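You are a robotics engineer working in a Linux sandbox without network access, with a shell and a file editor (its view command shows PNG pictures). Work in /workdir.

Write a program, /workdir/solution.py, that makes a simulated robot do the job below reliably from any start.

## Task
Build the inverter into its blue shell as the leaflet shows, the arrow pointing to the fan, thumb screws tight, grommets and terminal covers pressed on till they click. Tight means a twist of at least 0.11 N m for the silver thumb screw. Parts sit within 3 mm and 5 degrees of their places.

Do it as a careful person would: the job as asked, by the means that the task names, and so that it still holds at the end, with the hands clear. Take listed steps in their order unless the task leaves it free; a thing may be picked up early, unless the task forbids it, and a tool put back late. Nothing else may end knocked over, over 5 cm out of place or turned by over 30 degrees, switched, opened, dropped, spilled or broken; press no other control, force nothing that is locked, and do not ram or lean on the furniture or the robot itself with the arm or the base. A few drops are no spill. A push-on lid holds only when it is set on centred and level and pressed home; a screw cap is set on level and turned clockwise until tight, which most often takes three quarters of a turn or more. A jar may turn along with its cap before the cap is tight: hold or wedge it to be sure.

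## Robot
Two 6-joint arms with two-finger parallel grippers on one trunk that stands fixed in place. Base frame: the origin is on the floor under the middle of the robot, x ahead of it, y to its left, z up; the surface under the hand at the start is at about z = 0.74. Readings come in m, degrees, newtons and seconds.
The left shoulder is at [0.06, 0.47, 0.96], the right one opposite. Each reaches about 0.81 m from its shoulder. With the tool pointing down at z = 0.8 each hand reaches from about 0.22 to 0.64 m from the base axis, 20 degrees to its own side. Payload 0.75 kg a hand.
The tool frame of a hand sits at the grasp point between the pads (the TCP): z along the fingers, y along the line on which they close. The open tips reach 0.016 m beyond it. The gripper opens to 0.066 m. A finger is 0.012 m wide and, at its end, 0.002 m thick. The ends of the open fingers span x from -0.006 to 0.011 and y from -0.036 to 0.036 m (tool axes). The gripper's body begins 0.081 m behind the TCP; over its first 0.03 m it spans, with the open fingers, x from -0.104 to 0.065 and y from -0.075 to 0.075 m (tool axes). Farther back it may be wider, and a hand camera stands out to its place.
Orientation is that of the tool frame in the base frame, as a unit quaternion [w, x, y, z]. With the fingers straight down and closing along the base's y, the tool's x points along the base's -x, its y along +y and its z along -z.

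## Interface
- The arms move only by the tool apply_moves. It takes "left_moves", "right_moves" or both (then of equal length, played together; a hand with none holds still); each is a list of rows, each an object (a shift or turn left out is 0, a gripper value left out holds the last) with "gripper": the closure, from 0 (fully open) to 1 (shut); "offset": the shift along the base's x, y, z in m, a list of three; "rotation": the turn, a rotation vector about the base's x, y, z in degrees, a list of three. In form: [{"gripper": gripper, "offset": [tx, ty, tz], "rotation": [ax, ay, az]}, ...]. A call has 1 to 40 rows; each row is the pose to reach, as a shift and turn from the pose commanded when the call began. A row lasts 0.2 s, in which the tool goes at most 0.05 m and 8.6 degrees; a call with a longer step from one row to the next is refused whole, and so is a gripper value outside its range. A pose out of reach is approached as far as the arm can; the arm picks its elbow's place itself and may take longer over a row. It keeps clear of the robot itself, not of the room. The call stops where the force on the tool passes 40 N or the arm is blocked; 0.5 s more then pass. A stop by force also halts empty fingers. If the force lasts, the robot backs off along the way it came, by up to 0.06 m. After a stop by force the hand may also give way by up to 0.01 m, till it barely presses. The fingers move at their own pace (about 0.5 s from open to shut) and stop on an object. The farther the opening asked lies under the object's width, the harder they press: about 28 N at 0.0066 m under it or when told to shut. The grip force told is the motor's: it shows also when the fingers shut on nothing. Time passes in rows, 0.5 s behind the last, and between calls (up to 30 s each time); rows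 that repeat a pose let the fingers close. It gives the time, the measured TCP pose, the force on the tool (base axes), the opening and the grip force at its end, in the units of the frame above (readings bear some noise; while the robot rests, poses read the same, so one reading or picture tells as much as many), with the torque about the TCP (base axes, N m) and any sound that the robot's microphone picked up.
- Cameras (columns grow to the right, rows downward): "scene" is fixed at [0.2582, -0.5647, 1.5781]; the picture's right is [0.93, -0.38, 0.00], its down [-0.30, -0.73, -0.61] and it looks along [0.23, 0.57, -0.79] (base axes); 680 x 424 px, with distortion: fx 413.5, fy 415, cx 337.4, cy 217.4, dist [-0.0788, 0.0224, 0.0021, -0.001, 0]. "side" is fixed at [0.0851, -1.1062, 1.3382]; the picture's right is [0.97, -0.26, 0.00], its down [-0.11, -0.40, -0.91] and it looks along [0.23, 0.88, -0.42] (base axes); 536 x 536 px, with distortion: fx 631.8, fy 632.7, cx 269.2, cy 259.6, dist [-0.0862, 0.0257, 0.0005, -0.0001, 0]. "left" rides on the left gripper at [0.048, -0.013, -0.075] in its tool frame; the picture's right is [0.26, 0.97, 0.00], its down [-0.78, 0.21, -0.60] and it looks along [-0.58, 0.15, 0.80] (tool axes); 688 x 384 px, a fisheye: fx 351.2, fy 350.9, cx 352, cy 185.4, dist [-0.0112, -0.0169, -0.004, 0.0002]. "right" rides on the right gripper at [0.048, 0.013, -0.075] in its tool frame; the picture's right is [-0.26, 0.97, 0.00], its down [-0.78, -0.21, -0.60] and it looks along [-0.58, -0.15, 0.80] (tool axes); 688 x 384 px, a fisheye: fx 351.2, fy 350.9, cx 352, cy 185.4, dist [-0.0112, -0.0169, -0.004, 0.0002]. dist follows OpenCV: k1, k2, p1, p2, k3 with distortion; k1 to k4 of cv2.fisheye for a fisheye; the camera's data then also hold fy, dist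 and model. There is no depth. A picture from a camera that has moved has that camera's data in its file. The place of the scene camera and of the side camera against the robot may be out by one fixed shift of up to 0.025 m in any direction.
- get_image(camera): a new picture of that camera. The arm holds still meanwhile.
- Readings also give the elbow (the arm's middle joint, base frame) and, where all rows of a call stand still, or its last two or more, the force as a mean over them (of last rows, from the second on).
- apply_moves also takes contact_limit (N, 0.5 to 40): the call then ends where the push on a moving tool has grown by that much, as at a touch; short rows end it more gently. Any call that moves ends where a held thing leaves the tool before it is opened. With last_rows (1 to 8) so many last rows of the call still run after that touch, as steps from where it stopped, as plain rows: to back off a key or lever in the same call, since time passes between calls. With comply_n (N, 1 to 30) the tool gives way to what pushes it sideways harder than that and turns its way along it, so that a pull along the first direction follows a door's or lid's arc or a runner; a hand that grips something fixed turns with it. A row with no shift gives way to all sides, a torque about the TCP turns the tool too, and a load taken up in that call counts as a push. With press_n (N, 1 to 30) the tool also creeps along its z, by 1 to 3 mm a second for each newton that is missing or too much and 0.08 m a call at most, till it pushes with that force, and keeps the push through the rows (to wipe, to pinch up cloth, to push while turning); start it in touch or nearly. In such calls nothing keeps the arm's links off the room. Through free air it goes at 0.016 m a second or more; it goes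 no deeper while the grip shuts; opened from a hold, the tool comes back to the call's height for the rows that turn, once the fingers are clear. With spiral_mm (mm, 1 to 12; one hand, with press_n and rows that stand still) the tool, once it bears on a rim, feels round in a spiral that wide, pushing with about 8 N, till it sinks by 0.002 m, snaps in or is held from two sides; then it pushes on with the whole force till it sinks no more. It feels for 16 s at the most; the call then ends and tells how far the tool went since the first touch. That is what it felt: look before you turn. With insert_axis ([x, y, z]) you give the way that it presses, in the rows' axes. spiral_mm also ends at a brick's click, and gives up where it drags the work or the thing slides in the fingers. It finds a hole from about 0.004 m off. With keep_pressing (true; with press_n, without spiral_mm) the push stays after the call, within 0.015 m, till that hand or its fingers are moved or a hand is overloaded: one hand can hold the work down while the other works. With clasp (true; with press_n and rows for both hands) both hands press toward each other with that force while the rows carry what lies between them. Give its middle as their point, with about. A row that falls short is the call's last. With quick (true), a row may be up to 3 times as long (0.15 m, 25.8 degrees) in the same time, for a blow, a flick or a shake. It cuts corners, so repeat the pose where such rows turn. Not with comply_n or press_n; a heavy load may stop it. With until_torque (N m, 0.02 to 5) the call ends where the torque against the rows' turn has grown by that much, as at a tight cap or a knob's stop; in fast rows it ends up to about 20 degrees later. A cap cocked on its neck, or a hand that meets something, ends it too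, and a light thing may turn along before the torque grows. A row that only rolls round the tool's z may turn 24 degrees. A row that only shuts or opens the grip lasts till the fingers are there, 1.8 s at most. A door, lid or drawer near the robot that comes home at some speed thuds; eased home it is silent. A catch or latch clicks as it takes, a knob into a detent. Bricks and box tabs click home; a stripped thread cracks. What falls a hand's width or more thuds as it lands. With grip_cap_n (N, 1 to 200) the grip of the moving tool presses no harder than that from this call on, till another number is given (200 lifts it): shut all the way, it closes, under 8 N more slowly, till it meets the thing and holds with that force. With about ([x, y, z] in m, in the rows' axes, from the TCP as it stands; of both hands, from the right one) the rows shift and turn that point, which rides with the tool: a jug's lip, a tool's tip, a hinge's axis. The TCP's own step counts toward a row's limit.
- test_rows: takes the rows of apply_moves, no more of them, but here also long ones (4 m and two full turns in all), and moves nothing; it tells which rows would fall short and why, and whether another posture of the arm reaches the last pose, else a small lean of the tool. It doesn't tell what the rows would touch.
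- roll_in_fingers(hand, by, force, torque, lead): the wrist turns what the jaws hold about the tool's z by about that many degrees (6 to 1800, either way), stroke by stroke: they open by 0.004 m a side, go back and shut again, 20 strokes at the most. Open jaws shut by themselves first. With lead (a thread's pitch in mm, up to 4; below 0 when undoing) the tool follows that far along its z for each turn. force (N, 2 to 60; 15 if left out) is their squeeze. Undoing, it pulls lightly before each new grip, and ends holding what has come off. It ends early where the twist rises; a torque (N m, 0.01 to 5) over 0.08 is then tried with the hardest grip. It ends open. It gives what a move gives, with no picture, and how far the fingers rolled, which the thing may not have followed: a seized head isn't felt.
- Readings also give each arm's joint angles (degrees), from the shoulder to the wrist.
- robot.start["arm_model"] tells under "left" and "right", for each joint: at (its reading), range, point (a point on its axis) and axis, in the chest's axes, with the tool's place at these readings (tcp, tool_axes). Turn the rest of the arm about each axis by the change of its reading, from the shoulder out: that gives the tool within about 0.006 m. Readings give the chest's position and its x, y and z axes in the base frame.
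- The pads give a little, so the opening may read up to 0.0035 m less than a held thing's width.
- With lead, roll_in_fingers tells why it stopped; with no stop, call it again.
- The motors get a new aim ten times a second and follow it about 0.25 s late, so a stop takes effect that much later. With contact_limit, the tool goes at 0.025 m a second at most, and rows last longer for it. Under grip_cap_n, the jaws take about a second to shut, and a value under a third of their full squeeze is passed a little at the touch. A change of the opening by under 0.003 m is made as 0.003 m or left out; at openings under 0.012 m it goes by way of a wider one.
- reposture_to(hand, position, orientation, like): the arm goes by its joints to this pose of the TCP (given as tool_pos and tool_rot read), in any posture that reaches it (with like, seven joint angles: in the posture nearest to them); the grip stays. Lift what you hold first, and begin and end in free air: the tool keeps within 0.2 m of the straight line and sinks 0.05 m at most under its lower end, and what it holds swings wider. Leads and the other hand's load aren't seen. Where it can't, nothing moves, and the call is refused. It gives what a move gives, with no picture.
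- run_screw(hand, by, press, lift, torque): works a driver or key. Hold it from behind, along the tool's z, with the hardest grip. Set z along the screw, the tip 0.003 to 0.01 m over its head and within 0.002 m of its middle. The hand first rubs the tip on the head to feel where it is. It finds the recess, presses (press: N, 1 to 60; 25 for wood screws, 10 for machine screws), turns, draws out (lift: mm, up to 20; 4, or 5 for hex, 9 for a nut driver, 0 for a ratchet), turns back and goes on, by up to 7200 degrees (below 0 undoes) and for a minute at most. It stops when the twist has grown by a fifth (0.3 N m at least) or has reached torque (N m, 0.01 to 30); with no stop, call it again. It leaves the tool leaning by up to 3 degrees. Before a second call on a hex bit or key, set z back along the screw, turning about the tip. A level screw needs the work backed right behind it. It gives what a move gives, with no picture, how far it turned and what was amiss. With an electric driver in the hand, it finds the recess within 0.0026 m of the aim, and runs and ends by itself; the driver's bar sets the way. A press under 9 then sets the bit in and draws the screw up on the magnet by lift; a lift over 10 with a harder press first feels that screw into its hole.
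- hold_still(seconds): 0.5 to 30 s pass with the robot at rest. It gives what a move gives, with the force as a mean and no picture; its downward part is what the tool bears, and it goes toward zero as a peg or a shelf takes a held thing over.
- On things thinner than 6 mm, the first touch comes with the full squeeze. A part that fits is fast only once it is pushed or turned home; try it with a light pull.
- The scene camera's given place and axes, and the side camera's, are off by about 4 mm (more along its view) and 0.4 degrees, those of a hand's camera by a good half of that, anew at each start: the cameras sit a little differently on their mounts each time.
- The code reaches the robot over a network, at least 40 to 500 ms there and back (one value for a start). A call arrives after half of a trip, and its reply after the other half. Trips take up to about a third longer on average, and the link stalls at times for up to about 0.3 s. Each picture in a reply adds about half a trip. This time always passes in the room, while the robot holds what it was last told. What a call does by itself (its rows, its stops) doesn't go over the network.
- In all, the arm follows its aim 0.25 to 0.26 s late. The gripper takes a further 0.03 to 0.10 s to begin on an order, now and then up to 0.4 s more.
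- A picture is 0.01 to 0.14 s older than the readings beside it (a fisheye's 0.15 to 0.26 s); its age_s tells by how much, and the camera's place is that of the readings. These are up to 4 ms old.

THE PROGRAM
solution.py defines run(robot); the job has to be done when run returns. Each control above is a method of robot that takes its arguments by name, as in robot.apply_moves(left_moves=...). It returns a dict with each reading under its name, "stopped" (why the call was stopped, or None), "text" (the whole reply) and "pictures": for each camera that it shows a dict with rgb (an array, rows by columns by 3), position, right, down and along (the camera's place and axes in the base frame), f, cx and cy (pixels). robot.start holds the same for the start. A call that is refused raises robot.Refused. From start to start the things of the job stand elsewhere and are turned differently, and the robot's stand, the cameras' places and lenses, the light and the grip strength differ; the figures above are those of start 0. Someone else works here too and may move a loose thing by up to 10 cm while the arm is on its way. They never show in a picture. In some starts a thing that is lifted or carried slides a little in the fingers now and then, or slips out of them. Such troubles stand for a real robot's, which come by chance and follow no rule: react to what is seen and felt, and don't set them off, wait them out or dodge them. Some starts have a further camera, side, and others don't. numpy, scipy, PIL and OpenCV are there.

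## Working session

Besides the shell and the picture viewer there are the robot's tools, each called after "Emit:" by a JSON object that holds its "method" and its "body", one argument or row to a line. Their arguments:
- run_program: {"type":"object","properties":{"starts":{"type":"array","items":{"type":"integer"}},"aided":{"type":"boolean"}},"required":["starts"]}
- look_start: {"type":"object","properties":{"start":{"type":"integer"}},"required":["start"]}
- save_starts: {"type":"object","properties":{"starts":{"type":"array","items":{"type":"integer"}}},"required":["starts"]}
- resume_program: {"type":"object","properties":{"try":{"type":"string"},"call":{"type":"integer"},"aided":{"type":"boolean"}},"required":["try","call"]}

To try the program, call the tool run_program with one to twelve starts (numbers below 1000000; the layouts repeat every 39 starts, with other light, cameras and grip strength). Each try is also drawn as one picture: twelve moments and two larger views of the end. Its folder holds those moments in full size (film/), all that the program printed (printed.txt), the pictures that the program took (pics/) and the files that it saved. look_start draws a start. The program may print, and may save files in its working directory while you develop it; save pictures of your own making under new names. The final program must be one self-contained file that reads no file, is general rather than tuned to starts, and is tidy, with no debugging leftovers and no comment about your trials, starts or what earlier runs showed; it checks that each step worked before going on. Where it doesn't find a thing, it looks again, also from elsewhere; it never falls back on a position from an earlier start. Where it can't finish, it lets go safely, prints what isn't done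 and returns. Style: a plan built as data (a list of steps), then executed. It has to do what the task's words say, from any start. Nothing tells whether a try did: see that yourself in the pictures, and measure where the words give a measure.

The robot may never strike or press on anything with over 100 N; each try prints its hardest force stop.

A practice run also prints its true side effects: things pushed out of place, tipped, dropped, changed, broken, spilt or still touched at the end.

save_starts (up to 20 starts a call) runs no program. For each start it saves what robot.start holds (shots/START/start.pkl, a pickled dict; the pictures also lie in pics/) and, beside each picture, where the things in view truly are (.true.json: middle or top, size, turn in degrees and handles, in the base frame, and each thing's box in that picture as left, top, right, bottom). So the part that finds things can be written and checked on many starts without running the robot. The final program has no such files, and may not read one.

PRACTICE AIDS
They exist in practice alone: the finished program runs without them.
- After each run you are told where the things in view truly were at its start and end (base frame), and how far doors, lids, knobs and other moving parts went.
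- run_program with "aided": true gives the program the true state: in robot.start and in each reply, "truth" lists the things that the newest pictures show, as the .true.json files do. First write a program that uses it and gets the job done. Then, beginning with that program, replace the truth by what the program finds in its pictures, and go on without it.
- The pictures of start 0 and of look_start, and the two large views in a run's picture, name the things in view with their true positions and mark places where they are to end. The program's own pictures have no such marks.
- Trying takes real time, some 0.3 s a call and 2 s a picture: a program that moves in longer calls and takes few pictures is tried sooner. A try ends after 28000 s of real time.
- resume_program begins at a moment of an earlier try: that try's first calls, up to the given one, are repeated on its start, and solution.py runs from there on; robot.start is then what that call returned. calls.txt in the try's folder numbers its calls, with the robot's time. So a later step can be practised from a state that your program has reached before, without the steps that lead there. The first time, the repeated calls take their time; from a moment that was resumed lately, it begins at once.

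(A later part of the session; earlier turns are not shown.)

```bash
cd /workdir; cat src/e_parts.py src/f_arm.py src/g_world.py
```

```text
# ---------------------------------------------------------------- the hand (tool frame, mm)

def both(make):
    return [make(1), make(-1)]


def finger(side, gap, drawn=True):
    corners = [(9, 0, 16), (-0.9, 0, 16), (9, 1.8, 16), (-0.9, 1.8, 16),
               (20, 4.9, -40), (-19.7, 4.9, -40), (21.6, 21, -40), (-5, 21, -40)]
    return Solid([(x, side * (gap / 2 + y), z) for x, y, z in corners], "black", crease=179, drawn=drawn)


def knuckle(side, gap):
    y = side * (gap / 2 + np.array([6.0, 25.0]))
    root = [(x, side * (gap / 2 + b), z) for x, b, z in
            [(20, 4.9, -38), (-19.5, 4.7, -38), (21.6, 20.6, -38), (-5, 21, -38),
             (23, 6, -55), (-26, 6, -55), (23, 27, -55), (-8, 27, -55),
             (24, 7, -81), (-26, 8, -81), (24, 33, -81), (-8, 33, -81)]]
    return [Solid(root, "black", drawn=False),
            lathe((23, 0, -54), [(y[0], 8.5), (y[1], 9.8)], "black", axis=1, sides=12, drawn=False)]


@cache
def fingers(gap):
    """The two fingers at an opening in mm."""
    return Shape([finger(1, gap), finger(-1, gap)] + knuckle(1, gap) + knuckle(-1, gap), 1.0)


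HAND_BODY = Shape([box((-35, 35), (-80, 80), (-115, -76), "black"), box((25, 70), (-30, 30), (-105, -65), "black"),
                   box((-110, -30), (-30, 30), (-145, -88), "black"), box((-48, 48), (-45, 45), (-245, -115), "black")], 5.0)
DECK = Shape([box((-100, 200), (-700, 700), (780, 842), "black")], 10.0)


# ---------------------------------------------------------------- the parts (own frames, mm)

CORNERS = list(itertools.product((1, -1), repeat=2))


def lower_shell():
    """Origin under the middle; the arrow lies on the flange at -y and points to -x."""
    solids = [box((-118, 118), (-46, 46), (0, 2), "blue"), box((-48.1, 8.3), (-68.1, -51.8), (8.5, 8.6), "yellow")]
    for a in (1, -1):
        solids += [box((-118, 118), (a * 43, a * 46), (0, 29.6), "blue"), box((-95, 95), (a * 46, a * 72), (0, 8.5), "blue"),
                   box((-85, 85), (a * 36.2, a * 43), (0, 4.9), "blue"), box((a * 85, a * 87.7), (-43, 43), (0, 10.1), "blue")]
    for a, b in CORNERS:
        solids += [lathe((a * 101, b * 37.5, 0), [(2, 4.27), (59, 4.27)], "brass", sides=12),
                   lathe((a * 101, b * 37.5, 0), [(59, 2.0), (59.1, 2.0)], "black", sides=12),
                   lathe((a * 70, b * 61, 0), [(8.5, 4.0), (8.6, 4.0)], "black", sides=12),
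                   box((a * 115.5, a * 118), (b * 39.9, b * 43), (0, 29.6), "blue"),
                   box((a * 107.7, a * 110.3), (b * 39.9, b * 43), (0, 29.6), "blue")]
    return Shape(solids, 2.0)


def upper_shell():
    solids = [box((-118, 118), (-46, 46), (28.9, 30.9), "blue")]
    solids += [box((-118, 118), (a * 43, a * 46), (0, 28.9), "blue") for a in (1, -1)]
    solids += [box((-73, 73), (y - 0.8, y + 0.8), (30.9, 42), "blue") for y in (-20, -12, -4, 4, 12, 20)]
    solids += [lathe((a * 101, b * 37.5, 0), [(30.9, 2.6), (31, 2.6)], "any", sides=12) for a, b in CORNERS]
    return Shape(solids, 2.0)


def fan_end():
    """Origin in the middle of the plate's lower edge; +y is inward, the red terminal at +x."""
    solids = [box((-42.5, 42.5), (-1, 1), (0, 55), "black"), box((-19.4, 19.4), (1, 14.4), (5, 42.3), "black"),
              lathe((0, 0, 22), [(-2.2, 18), (-1, 18)], "any", axis=1, sides=12, drawn=False)]
    for x, paint in ((27.1, "red"), (-27.1, "black")):
        solids += [lathe((x, 0, 42), [(-1, 7.1), (-22.5, 6.8), (-24, 5.3)], paint, axis=1, sides=16, crease=60),
                   lathe((x, 0, 42), [(1, 4.3), (8.8, 4.3)], "brass", axis=1, sides=8, crease=60)]
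    return Shape(solids, 1.5)


def outlet_end():
    """Origin in the middle of the plate's lower edge; +y is inward."""
    return Shape([box((-42.5, 42.5), (-1, 1), (0, 55), "black"), box((-33.1, 20.1), (-5.5, -1), (2.7, 49.1), "black"),
                  box((-30.8, -9.4), (1, 18.6), (5.3, 45.9), "black"), box((-3.7, 17.6), (1, 18.6), (5.3, 45.9), "black"),
                  box((22.6, 30), (-4.4, -1), (28.5, 45.4), "red"), box((22.1, 30.5), (1, 5.9), (28.5, 45.4), "black")], 1.5)


def circuit_board():
    """Origin on the bench under the middle; the heat sink is at -x, +y."""
    solids = [box((-84, 84), (-41.1, 41.1), (1.5, 3.1), "green"), box((-54.9, 10.9), (18.85, 40.8), (27.3, 47.5), "white"),
              box((-54.9, 10.9), (18.85, 22), (3.1, 27.3), "white", drawn=False),
              box((-44.4, -0.7), (-10.3, 4), (47.1, 47.4), "yellow"), box((-44.1, -1), (-10.3, 4), (3.1, 47.1), "black", drawn=False),
              box((-44.4, -44.1), (-10.3, 4), (7, 47.4), "yellow"), box((-1, -0.7), (-10.3, 4), (7, 47.4), "yellow"),
              box((-35.4, -9.7), (-17.3, 12), (10, 39.4), "any", drawn=False), box((16, 74), (-41, -36), (3.1, 22), "any", drawn=False),
              lathe((74.5, -15.7, 21.9), [(-7.4, 14.2), (-3.4, 18.2), (3.4, 18.2), (7.4, 14.2)], "copper", axis=0, sides=14, crease=90),
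              box((55.7, 78.9), (5, 13.8), (3.1, 23.4), "red")]
    for x, y, radius, top in ((4, -31.1, 7, 38.3), (-66.3, -17.5, 5.7, 29.5), (-66.3, -0.2, 5.7, 29.5)):
        solids += [lathe((x, y, 0), [(3.1, radius + 0.6), (top - 0.1, radius + 0.6)], "black", sides=12, drawn=False),
                   lathe((x, y, 0), [(top - 0.1, radius), (top, radius)], "white", sides=12)]
    return Shape(solids, 2.0)


def liner():
    return Shape([box((-83.5, 83.5), (-34, 34), (0, 1), "pale")]
                 + [box((-83.5, 83.5), (a * 33.2, a * 34), (1, 4), "pale") for a in (1, -1)], 2.0)


def pad():
    return Shape([box((-30, 30), (-10, 10), (-1.5, 1.5), "pink")], 1.5)


def grommet():
    """Origin in the middle of the head, the peg along -z. So it is with the screw and the covers."""
    return Shape([lathe((0, 0, 0), [(-4.3, 7.5), (4.3, 7.5)], "black"), lathe((0, 0, 0), [(-12.7, 3.6), (-4.3, 3.6)], "black", sides=12),
                  lathe((0, 0, 0), [(4.3, 3.05), (4.5, 3.05)], "brass", sides=16)], 1.0)


def screw():
    return Shape([lathe((0, 0, 0), [(-4.5, 7.4), (4.5, 7.4)], "silver"), lathe((0, 0, 0), [(-7.5, 3.5), (-4.5, 3.5)], "silver", sides=12),
                  lathe((0, 0, 0), [(-17.5, 1.5), (-7.5, 1.5)], "silver", sides=12)], 0.7)


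def cover(paint):
    return Shape([lathe((0, 0, 0), [(-9.5, 9.4), (9.5, 9.4)], paint)], 1.0)


# ---------------------------------------------------------------- what else is on the bench

def strip():
    """The wooden strip along x, with four small holes and four large ones."""
    return Shape([box((-136, 136), (-13, 13), (0, 14), "wood")]
                 + [lathe((x, 0, 0), [(14, r), (14.1, r)], "any", sides=12) for x, r in STRIP_HOLES], 3.0)


STRIP_HOLES = [(x, 4.5 if x > 0 else 2.5) for x in range(-119, 120, 34)]


def rack():
    """The rack in which the two ends stand, along x, at y = 37.5 and -37.5."""
    return Shape([box((-48, 48), (-67, 67), (0, 3), "wood")]
                 + [box((a * 40.5, a * 46), (b * 32.5, b * 42.5), (3, 16), "wood") for a, b in CORNERS], 3.0)


def stand():
    """The stand of the liner (at y = -35) and the pad (at y = 50)."""
    return Shape([box((-50, 50), (-70, 70), (0, 3), "wood"), box((-44, 44), (-55, -15), (3, 15), "wood", drawn=False)]
                 + [box((a * 12, a * 20), (44, 56), (3, 16), "wood") for a in (1, -1)], 3.0)


def leaflet():
    """Origin in the middle of its foot; it leans back towards +x."""
    return Shape([Solid([(x + t, y, z) for x, z in ((0, 0), (150, 260)) for t in (0, 3) for y in (-215, 215)], "white"),
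                  Solid([(x, y, z) for x, z in ((5, 0), (150, 250), (170, 0)) for y in (-200, 200)], "any", drawn=False)], 6.0)


# ---------------------------------------------------------------- the arms

UPPER_ARM, FOREARM, WRIST = np.hypot(0.3, 0.06), 0.3, 0.2
CROOK = np.degrees(np.arctan2(0.06, 0.3))
JOINT_RANGE = np.array([[-60, -90, 14, -150, 8, -163], [120, 66, 165, 150, 118, 163]])
POINTING_DOWN = turn(Y, 180)


class Chain:
    """The geometry of one arm. Joints are in degrees: waist, shoulder, elbow, forearm roll, pitch, roll."""

    def __init__(self, side):
        self.sense = 1 if side == "right" else -1
        self.shoulder = np.array([0.06, -0.47 * self.sense, 0.96])

    def links(self, q):
        """The frames just after each joint, and last the tool's."""
        frames = [pose(self.shoulder) @ turn(Z, self.sense * q[0])]
        for length, axis, angle in ((0, Y, q[1] + CROOK), (UPPER_ARM, Y, q[2] - CROOK), (FOREARM, Z, self.sense * q[3]),
                                    (0, Y, q[4]), (0, Z, self.sense * q[5]), (WRIST, Z, 0)):
            frames.append(frames[-1] @ shift(z=length) @ turn(axis, angle))
        return frames

    def forward(self, q):
        return self.links(q)[-1]

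    def jacobian(self, q):
        """The tool's shift (m) and turn (radians) in base axes for each degree of each joint."""
        *frames, tool = self.links(q)
        axes = np.array([T[:3, 1] if k in (1, 2, 4) else self.sense * T[:3, 2] for k, T in enumerate(frames)])
        arms = tool[:3, 3] - np.array([T[:3, 3] for T in frames])
        return np.radians(np.c_[np.cross(axes, arms), axes].T)

    def solutions(self, T):
        """Both wrist postures that give the tool this pose, whatever the joints' ranges."""
        x, y, z = T[:3, 3] - WRIST * T[:3, 2] - self.shoulder
        span = np.sqrt(x * x + y * y + z * z)
        if not 0.1 < span < UPPER_ARM + FOREARM:
            return []
        waist = np.degrees(np.arctan2(y, x))
        shoulder = np.degrees(np.arctan2(np.hypot(x, y), z)
                              - np.arccos((UPPER_ARM ** 2 + span ** 2 - FOREARM ** 2) / (2 * UPPER_ARM * span))) - CROOK
        elbow = 180 + CROOK - np.degrees(np.arccos((UPPER_ARM ** 2 + FOREARM ** 2 - span ** 2) / (2 * UPPER_ARM * FOREARM)))
        R = (turn(Z, waist) @ turn(Y, shoulder + elbow))[:3, :3].T @ T[:3, :3]
        swing, pitch, roll = np.degrees([np.arctan2(R[1, 2], R[0, 2]), np.arccos(np.clip(R[2, 2], -1, 1)), np.arctan2(R[2, 1], -R[2, 0])])
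        return [np.array([self.sense * waist, shoulder, elbow, self.sense * wrap(swing + flip), sign * pitch, self.sense * wrap(roll + flip)])
                for flip, sign in ((0, 1), (180, -1))]

    def inverse(self, T, like):
        """The joints for a pose that are nearest to `like`, or None where they would be out of range."""
        q = min(self.solutions(T), key=lambda q: np.abs(wrap(q - like)).sum(), default=None)
        return q if q is not None and in_range(q) else None


def in_range(q):
    return bool(((q >= JOINT_RANGE[0]) & (q <= JOINT_RANGE[1])).all())


def lag(chain, q):
    """By how many degrees weight leaves each joint off its aim, and by how many friction holds it back."""
    _, shoulder, elbow, wrist, _, _, tool = (np.hypot(*(T[:2, 3] - chain.shoulder[:2])) for T in chain.links(q))
    upper, fore, hand = elbow - shoulder, wrist - elbow, tool - wrist
    return (np.array([0, 0.27 + 3.15 * upper + 2.25 * fore + 0.6 * hand, 1.3 * fore - 0.1, 0, 0, 0]),
            np.array([0.19, 0.6 + 1.7 * upper + 0.95 * fore + 0.6 * hand, 0.38 + 0.35 * fore, 0.29, 0.32, 0.27]))


# ---------------------------------------------------------------- what is known of where things are

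class Belief:
    """The joint covariance of the errors of all frames (an extended Kalman filter)."""

    def __init__(self):
        self.frames, self.P = [], np.zeros((0, 0))

    def learn(self, slope, before, change, after):
        """Take in that a twist with this slope and the covariance `before` was found to be `change`, within `after`."""
        gain = self.P @ slope.T @ np.linalg.inv(before)
        self.P = self.P - gain @ (before - after) @ gain.T
        self.P = (self.P + self.P.T) / 2
        for frame, step in zip(self.frames, (gain @ change).reshape(-1, 6)):
            frame.correct(step)


class Frame:
    """An uncertain pose `T` in a parent frame, or in the base frame. Its error is a twist in its own axes."""

    def __init__(self, belief, parent, T, spread):
        self.belief, self.parent, self.T = belief, parent, T
        self.slot = slice(len(belief.P), len(belief.P) + 6)
        belief.frames.append(self)
        belief.P = block_diag(belief.P, spread)

    @property
    def pose(self):
        return self.parent.pose @ self.T if self.parent else self.T

    def slope(self, against=None):
        """How the errors of all frames show in this one's pose, or in its pose against another frame."""
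        H = adjoint(inv(self.T)) @ self.parent.slope() if self.parent else np.zeros((6, len(self.belief.P)))
        H[:, self.slot] += np.eye(6)
        return H - adjoint(inv(self.pose) @ against.pose) @ against.slope() if against else H

    def spread(self, against=None):
        H = self.slope(against)
        return H @ self.belief.P @ H.T

    def correct(self, step):
        self.T = self.T @ untwist(step)

    def loosen(self, spread, kept=1.0):
        """Let the frame have moved by `spread`, keeping only a share of its earlier error."""
        P = self.belief.P
        P[self.slot] *= kept
        P[:, self.slot] *= kept
        P[self.slot, self.slot] += spread

    def put(self, parent, T, spread):
        self.parent, self.T = parent, T
        self.loosen(spread, 0.0)

    def attach(self, parent):
        """From now on ride with another frame."""
        A = np.eye(len(self.belief.P))
        A[self.slot] = self.slope(parent)
        self.belief.P = A @ self.belief.P @ A.T
        self.T = inv(parent.pose) @ self.pose if parent else self.pose
        self.parent = parent


class Joints(Frame):
    """The tool's pose by the joints' readings `q`, each of which is off by an unknown `offset`."""

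    def __init__(self, belief, chain, q):
        super().__init__(belief, None, None, np.diag(np.array([1.0, 0.5, 0.7, 2.5, 1.2, 2.5]) ** 2))
        self.chain, self.q, self.offset = chain, q, np.zeros(6)

    @property
    def pose(self):
        return self.chain.forward(self.q + self.offset)

    def slope(self, against=None):
        H = np.zeros((6, len(self.belief.P)))
        H[:, self.slot] = adjoint(pose(R=self.pose[:3, :3].T)) @ self.chain.jacobian(self.q + self.offset)
        return H

    def correct(self, step):
        self.offset = self.offset + step


class Thing(Frame):
    def __init__(self, belief, name, shape):
        super().__init__(belief, None, shift(z=-1), doubt(0, 0))
        self.name, self.shape = name, shape

    def level_doubt(self, mm, degrees):
        """A covariance in the thing's own axes from spreads along and about the base's axes."""
        return carried(pose(R=self.pose[:3, :3].T), doubt(mm, degrees))

    def rest_at(self, T, mm=10.0, degrees=8.0):
        """Take the thing to stand about here, level and at a known height."""
        self.parent, self.T = None, T
        self.put(None, T, self.level_doubt([mm, mm, 0.3], [0.15, 0.15, degrees]))


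def measure(view, frame, shape, hidden_by=(), least=0.4, floor=doubt(0.15, 0.12)):
    """Fit a shape where its frame is believed to be, and learn from the fit if that is a good one.

    Returns the fit, and whether it was believed.
    """
    view.T = view.frame.pose
    guess, slope = frame.pose, frame.slope(view.frame)
    spread = slope @ frame.belief.P @ slope.T + floor
    points = shape.corners[::max(1, len(shape.corners) // 24)]
    sway = np.sqrt([np.trace(carried(shift(*-p), spread)[:3, :3]) for p in points])
    pixels = np.median(sway * view.f[0] / np.linalg.norm(apply(guess, points) - view.T[:3, 3], axis=1))
    reaches = [r for r in (40, 28, 20, 14, 10) if r < 2.5 * pixels] + [6, 4, 2, 2]
    fit = fit_shape(view, shape, guess, spread, reaches, hidden_by)
    change = twist(inv(guess) @ fit.T)
    believed = fit.cover >= least and fit.seen >= 12 and change @ np.linalg.solve(spread, change) < 30
    if believed:
        frame.belief.learn(slope, spread, change, fit.spread)
        view.T = view.frame.pose
    return fit, believed
```

```bash
cd /workdir; cat src/h_arm.py src/i_cell.py
```

```text
# ---------------------------------------------------------------- driving an arm

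STIFFNESS = np.array([2.4, 4.6, 4.0, 0.7, 2.3, 0.15])  # N m for each degree
JUMP = np.array([0.18, 0.2, 0.3, 0.25, 0.45, 0.35])  # degrees by which each joint slips as it breaks free
FINGER_TRAVEL = 66.0
CHANCE = np.random.default_rng(0)


class Trouble(Exception):
    """Something went otherwise than planned."""


class Arm:
    """One arm. `q` is where its joints are read, `aim` where they were told to go, `tool` where the fingers truly are."""

    def __init__(self, robot, side, belief):
        self.robot, self.side, self.chain = robot, side, Chain(side)
        self.joints = Joints(belief, self.chain, np.delete(robot.start[side + "_joint angles"], 2))
        self.tool = Frame(belief, self.joints, np.eye(4), doubt(0.8, 0.3))
        self.read(robot.start)
        mount = inv(self.chain.forward(self.q)) @ View(robot.start["pictures"][side]).T
        self.camera = Frame(belief, self.tool, mount, doubt([2.5, 2.5, 4.0], 0.25))
        self.aim, self.aim_known = self.q.copy(), False
        self.bias, self.drag = np.zeros(6), np.zeros(6)
        self.load = None

    @property
    def q(self):
        return self.joints.q

    def read(self, reply):
        self.reply = reply
        self.gap = reply[self.side + "_finger_gap"] / MM
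        self.force = np.array(reply[self.side + "_contact_force"])
        w, x, y, z = reply[self.side + "_tool_rot"]
        self.note(pose(reply[self.side + "_tool_pos"], Rotation.from_quat([x, y, z, w]).as_matrix()),
                  np.delete(reply[self.side + "_joint angles"], 2))

    def note(self, T, q):
        """Take in the tool's pose as read. What the offsets leave unexplained fades as the posture changes."""
        for _ in range(2):
            J = self.chain.jacobian(q) / np.array([1e-4] * 3 + [1e-3] * 3)[:, None]
            now = self.chain.forward(q)
            miss = np.r_[(T - now)[:3, 3] / 1e-4, now[:3, :3] @ twist(inv(now) @ T)[3:] / 1e-3]
            q = q + np.linalg.solve(J.T @ J + np.eye(6) / 0.1 ** 2, J.T @ miss)
        moved = norm((q - self.q) * (1, 1, 1, 0.5, 0.5, 0.3))
        kept = np.exp(-moved / 40)
        self.tool.T = untwist(kept * twist(self.tool.T))
        self.tool.loosen((1 - kept ** 2) * doubt(0.9, 0.35) + min(1.0, moved) * doubt(0.12, 0.05), kept)
        self.joints.q = q

    def joints_for(self, T, like=None):
        """The readings at which the fingers truly have the pose T, or None."""
        q = self.chain.inverse(T @ inv(self.tool.T), (self.q if like is None else like) + self.joints.offset)
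        return None if q is None else q - self.joints.offset

    def pose_at(self, q):
        return self.chain.forward(q + self.joints.offset) @ self.tool.T

    # ---- moving

    def lead(self, q, strain):
        """The aim that holds joints at q against weight, with a share of each one's friction (-1 to 1) taken up."""
        sag, friction = lag(self.chain, q)
        return q - sag - self.bias + (friction + self.drag) * strain

    def aims_for(self, path):
        """The aims that take the joints along a path, and leave them at its end with no strain."""
        aims, q, strain = [], self.q, np.zeros(6)
        for goal in path:
            strain, q = np.clip(strain + (goal - q) / 0.1, -1, 1), goal
            aims.append(self.lead(goal, strain))
        return aims + [aims[-1], self.lead(q, 0)]

    def rows_for(self, aims):
        first, rows = self.chain.forward(self.aim), []
        for T in map(self.chain.forward, aims):
            rows.append({"offset": (T - first)[:3, 3].tolist(), "rotation": np.degrees(twist(T @ inv(first))[3:]).tolist()})
        return rows

    def play(self, aims, gap=None, **options):
        """Send joint aims as rows, splitting those that are too long. Returns why the call was stopped, if it was."""
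        steps = []
        for a, b in zip([self.aim] + list(aims), aims):
            metres, degrees = gap_between(self.chain.forward(a), self.chain.forward(b))
            steps += list(np.linspace(a, b, 2 + int(max(metres / 0.046, degrees / 8.0)))[1:])
        while steps:
            now, steps = steps[:40], steps[40:]
            rows = self.rows_for(now)
            if gap is not None:
                rows = [dict(row, gripper=float(np.clip(1 - gap / FINGER_TRAVEL, 0, 1))) for row in rows]
            self.read(self.robot.apply_moves(**{self.side + "_moves": rows}, **options))
            self.aim = np.array(now[-1])
            if self.reply["stopped"]:
                self.lose_aim()
                return self.reply["stopped"]
        return None

    def lose_aim(self):
        self.aim, self.aim_known = self.lead(self.q, 0), False

    def steer(self, path, gap=None, free=True):
        """Take the joints along a path. In free air, what they fall short by is allowed for from then on."""
        start = self.q
        stopped = self.play(self.aims_for(path), gap)
        if free and not stopped:
            late = path[-1] - ([start] + list(path))[len(path) // 2]
            sure = (np.abs(late) > 0.3) & (late * (path[-1] - start) > 0)
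            miss = self.q - path[-1]
            self.bias += np.where(sure, np.where(np.abs(miss) > 0.4, 0.8, 0.35) * miss, 0)
        return stopped

    def line(self, goal, pace=0.025):
        """Joints along the straight line to a pose, slowing towards its end. None where the line leaves the reach."""
        start = self.tool.pose
        metres, degrees = gap_between(start, goal)
        whole = left = max(metres, degrees * 4 * MM, 0.1 * MM)
        path = [self.q]
        while left > 0 and path[-1] is not None:
            left = max(0.0, left - np.clip(0.45 * left, 0.8 * MM, pace))
            path.append(self.joints_for(blend(start, goal, 1 - left / whole), path[-1]))
        return None if path[-1] is None else path[1:]

    def glide(self, goal, gap=None, pace=0.025, free=True):
        path = self.line(goal, pace)
        if path is None:
            raise Trouble("a move is out of the %s arm's reach" % self.side)
        return self.steer(path, gap, free)

    def leverage(self, spot):
        """The twist of a frame on the tool for each degree of each joint, and the joint that best moves it along its z."""
        J = adjoint(inv(self.tool.T @ spot)) @ self.joints.slope()[:, self.joints.slot]
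        return J, max((0, 1, 2, 4), key=lambda j: abs(unit(J[:3, j])[2]))

    def nudge(self, step):
        """Move joints by a little, and learn from how far they got."""
        goal, way = self.q + step, np.sign(step)
        count = int(np.clip(np.abs(step).max() / 0.25, 1, 5))
        self.play([self.lead(q, way) for q in np.linspace(self.q, goal, count + 1)[1:]] + [self.lead(goal, way), self.lead(goal, 0)])
        miss = np.clip(self.q - goal, -1, 1) * np.abs(way)
        self.bias += 0.35 * miss
        self.drag = np.clip(self.drag - 0.25 * miss * way, -0.15, 0.8)

    def settle(self, goal, spot, slack, short=0.0, tries=10):
        """Bring a frame on the tool to `short` above its goal, on the arc by which `advance` goes there.

        `slack` is the miss that will do, in mm and degrees. Joints slip by jumps, so this takes some tries.
        Returns the miss that is left, in units of the slack.
        """
        scale = np.r_[np.array(slack[:3]) * MM, np.radians(slack[3:])]
        for k in range(tries + 1):
            J, joint = self.leverage(spot)
            slide = np.eye(6) - np.outer(J[:, joint] / J[2, joint] * (1, 1, 0, 1, 1, 1), np.eye(6)[2]) * (short > 0)
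            miss = (slide @ twist(inv(self.tool.pose @ spot) @ goal) + (0, 0, short, 0, 0, 0)) / scale
            if np.abs(miss).max() < 1 + 0.1 * k or k == tries:
                return np.abs(miss).max()
            J = slide @ J / scale[:, None]
            moving = CHANCE.random((3000, 6)) < 0.5
            A = J * moving[:, None]
            steps = np.linalg.solve(A.transpose(0, 2, 1) @ A + 0.3 * np.eye(6), (miss @ A)[..., None])[..., 0]
            steps += moving * CHANCE.normal(size=steps.shape) * JUMP * CHANCE.random((len(steps), 1))
            steps[np.abs(steps) < 0.7 * JUMP] = 0
            cost = ((miss - steps @ J.T) ** 2).sum(axis=1) + (steps != 0) @ (0.2 * JUMP * np.linalg.norm(J, axis=0)) ** 2
            self.nudge(steps[np.argmin(cost + 0.3 * (steps ** 2).sum(axis=1) + 1e3 * ~steps.any(axis=1))])

    def advance(self, spot, distance):
        """Move a frame on the tool down its z by one joint alone, which keeps it truest."""
        J, joint = self.leverage(spot)
        self.play(self.aims_for(np.linspace(self.q, self.q - np.eye(6)[joint] * distance / J[2, joint], 4)[1:]))

    def swing_to(self, q):
        """Go to joints through free air by an absolute order, after which the aim is known."""
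        aim = self.lead(q, np.clip((q - self.q) / 0.5, -1, 1))
        T = self.chain.forward(aim)
        x, y, z, w = Rotation.from_matrix(T[:3, :3]).as_quat()
        self.read(self.robot.reposture_to(hand=self.side, position=T[:3, 3].tolist(), orientation=[w, x, y, z],
                                          like=np.insert(aim, 2, 0).tolist()))
        self.aim, self.aim_known = aim, True

    def grip(self, gap, **options):
        """Open or shut the fingers to a gap in mm."""
        self.play([self.aim] * 2, gap, **options)

    def yielding(self, force, point):
        """By how many degrees the aims must lead the joints for a force (base axes) at a point of the tool (tool axes)."""
        J = np.degrees(self.chain.jacobian(self.q + self.joints.offset))
        return J.T @ np.r_[force, np.cross(self.tool.pose[:3, :3] @ point, force)] / STIFFNESS

    # ---- seeing

    def take(self, picture):
        """A picture of this hand's camera, placed as well as is known, with the fingers masked."""
        view = View(picture)
        view.frame, view.T = self.camera, self.camera.pose
        width, height = view.size
        rays = view.rays(np.stack(np.meshgrid(np.arange(1, width, 3), np.arange(1, height, 3)), -1))
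        own = self.camera.T
        hidden = (fingers(round(self.gap * 2) / 2).cast(own[:3, 3], rays @ own[:3, :3].T)[1] >= 0) | (rays[:, 2] < 0.5)
        hidden = cv2.resize(hidden.reshape((height + 1) // 3, -1).astype(np.uint8), (width, height), interpolation=cv2.INTER_NEAREST)
        view.clear = 1 - cv2.dilate(hidden, np.ones((5, 5), np.uint8))
        return view

    def look(self):
        return self.take(self.robot.get_image(camera=self.side)["pictures"][self.side])

    def sight_fingers(self, picture):
        """Find how the camera sits on the hand from the open fingers in its picture."""
        view = View(picture, self.camera.pose)
        view.frame = self.camera
        return measure(view, self.tool, fingers(round(self.gap * 2) / 2), floor=doubt(0.1, 0.1), least=0.3)


# ---------------------------------------------------------------- the robot at its bench

PINCH = np.array([4, 0, 16]) * MM  # the middle of the fingertips' ends, in the tool frame
EASY = np.array([30, 10, 80, 0, 80, 0])


def pointing(arm, p, tilt=0.0, roll=0.0):
    """A tool pose at p, pointing down and leaning away from the arm's shoulder."""
    return pose(p) @ turn(Z, heading(np.array(p) - arm.chain.shoulder)) @ turn(Y, -tilt) @ POINTING_DOWN @ turn(Z, roll)


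class Cell:
    """The arms, the things, and the ways of the hands between them."""

    def __init__(self, robot):
        self.robot, self.belief, self.things = robot, Belief(), []
        self.arms = [Arm(robot, side, self.belief) for side in ("left", "right")]

    def add(self, name, shape):
        self.things.append(Thing(self.belief, name, shape))
        return self.things[-1]

    def observe(self, arm):
        """Take a picture and measure all things near the hand in it. Returns it with the fits that were believed."""
        view = arm.look()
        eye = view.T[:3, 3]
        near = [t for t in self.things if norm(apply(t.pose, t.shape.middle) - eye) < 0.3 + t.shape.radius]
        view.fits, view.missed = {}, {}
        for thing in sorted(near, key=lambda t: (t is not arm.load, -t.shape.radius)):
            middle = apply(thing.pose, thing.shape.middle)
            if angle_between(middle - eye, view.T[:3, 2]) < 60 + np.degrees(thing.shape.radius / norm(middle - eye)):
                fit, believed = measure(view, thing, thing.shape, self.screening(thing, eye))
                (view.fits if believed else view.missed)[thing] = fit
        return view

    def screening(self, thing, eye):
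        """The things that may stand between the eye and this one."""
        ray = apply(thing.pose, thing.shape.middle) - eye
        screens = []
        for other in self.things:
            to = apply(other.pose, other.shape.middle) - eye
            if other is not thing and norm(to - ray * np.clip(to @ ray / (ray @ ray), 0, 1)) < other.shape.radius + thing.shape.radius:
                screens.append((other.shape, other.pose))
        return screens

    def scenery(self, without=()):
        """The shapes and poses of all that a hand may run into."""
        return [(t.shape, t.pose) for t in self.things if t not in without] + [(DECK, np.eye(4))]

    def route(self, arm, goal, gap):
        """Joints by which the hand and its load get to a goal through free air."""
        scenery = self.scenery([arm.load])
        load = [(arm.load.shape, arm.load.T)] if arm.load else []
        pieces = hand(max(gap, arm.gap)) + load

        def room_at(q):
            return room(pieces, arm.pose_at(q), scenery, 0.02)

        def raised(q, height):
            T = arm.pose_at(q)
            inward = unit((arm.chain.shoulder - T[:3, 3]) * (1, 1, 0))
            tries = (arm.joints_for(pose(height * (Z + k * inward)) @ T, q) for k in (0, 0.4, 0.8, -0.6))
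            return next((r for r in tries if r is not None and room_at(r) > min(0.012, room_at(q))), q)

        start, best = arm.q, (-1.0, None)
        ends = room_at(start), room_at(goal)
        tops = [arm.pose_at(q)[2, 3] for q in (start, goal)]
        for level, via in [(z, []) for z in (0, 0.83, 0.86, 0.89, 0.93, 0.98)] + [(z, [EASY]) for z in (0.9, 1.0)]:
            stops = [raised(q, level - z) if level > z + 0.01 else q for q, z in zip((start, goal), tops)]
            path = spaced(arm, [start, stops[0]] + [np.r_[(start + goal)[0] / 2, q[1:3] - 15, q[3:5], (start + goal)[5] / 2] for q in via]
                          + [stops[1], goal])
            worst = 1.0
            for k, q in enumerate(path[:-1]):
                need = min(0.015, ends[0] + 0.002 * k, ends[1] + 0.002 * (len(path) - 2 - k)) - MM
                worst = min(worst, room_at(q) - need)
                if worst < best[0]:
                    break
            if worst >= 0:
                return path
            best = max(best, (worst, path), key=lambda pair: pair[0])
        if best[0] < -0.008:
            raise Trouble("the %s hand has no free way" % arm.side)
        return best[1]

    def travel(self, arm, goal, gap=None):
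        """Take a hand to joints, round all that is known to be in the way."""
        for other in self.arms:
            if other is not arm and other.load is None:
                self.park(other)
        if not arm.aim_known:
            arm.swing_to(arm.q)
        stopped = arm.steer(self.route(arm, goal, gap or arm.gap), gap)
        if stopped:
            raise Trouble("the %s hand was stopped on its way: %s" % (arm.side, stopped))

    def park(self, arm):
        home = arm.joints_for(pointing(arm, (0.33, -0.43 * arm.chain.sense, 0.98)), EASY)
        if np.abs(arm.q - home)[:5].max() > 5:
            if not arm.aim_known:
                arm.swing_to(arm.q)
            arm.steer(self.route(arm, np.r_[home[:5], arm.q[5] / 2], arm.gap))


def hand(gap):
    return [(fingers(round(gap)), np.eye(4)), (HAND_BODY, np.eye(4))]


def room(pieces, T, scenery, far=0.01):
    """How far the pieces (shapes and their poses in a frame at T) keep from the scenery and the bench top, up to `far`."""
    for shape, own in pieces:
        at = T @ own
        far = min(far, apply(at, shape.corners)[:, 2].min() - TABLE)
        for other, there in scenery:
            if far < -0.01:
                return far
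            far = min(far, separation(shape, at, other, there, max(far, 0.0)))
    return far


def spaced(arm, stops):
    """Joints in steps of one row along straight runs between the stops, easing off at both ends."""
    stops = np.array(stops)
    fine = np.vstack([np.linspace(a, b, 8, endpoint=False) for a, b in zip(stops, stops[1:])] + [stops[-1]])
    poses = [arm.chain.forward(q) for q in fine]
    rows = np.cumsum([0] + [max(np.divide(gap_between(a, b), (0.035, 7.0))) + 1e-6 for a, b in zip(poses, poses[1:])])
    marks = np.r_[np.linspace(0, rows[-1], int(rows[-1]) + 2)[1:]]
    last = marks[-1] - (marks[-2] if len(marks) > 1 else 0)
    marks = np.r_[marks[0] / 3, marks[:-1], marks[-1] - last * np.array([0.45, 0.15, 0])]
    return list(np.array([np.interp(marks, rows, column) for column in fine.T]).T)
```

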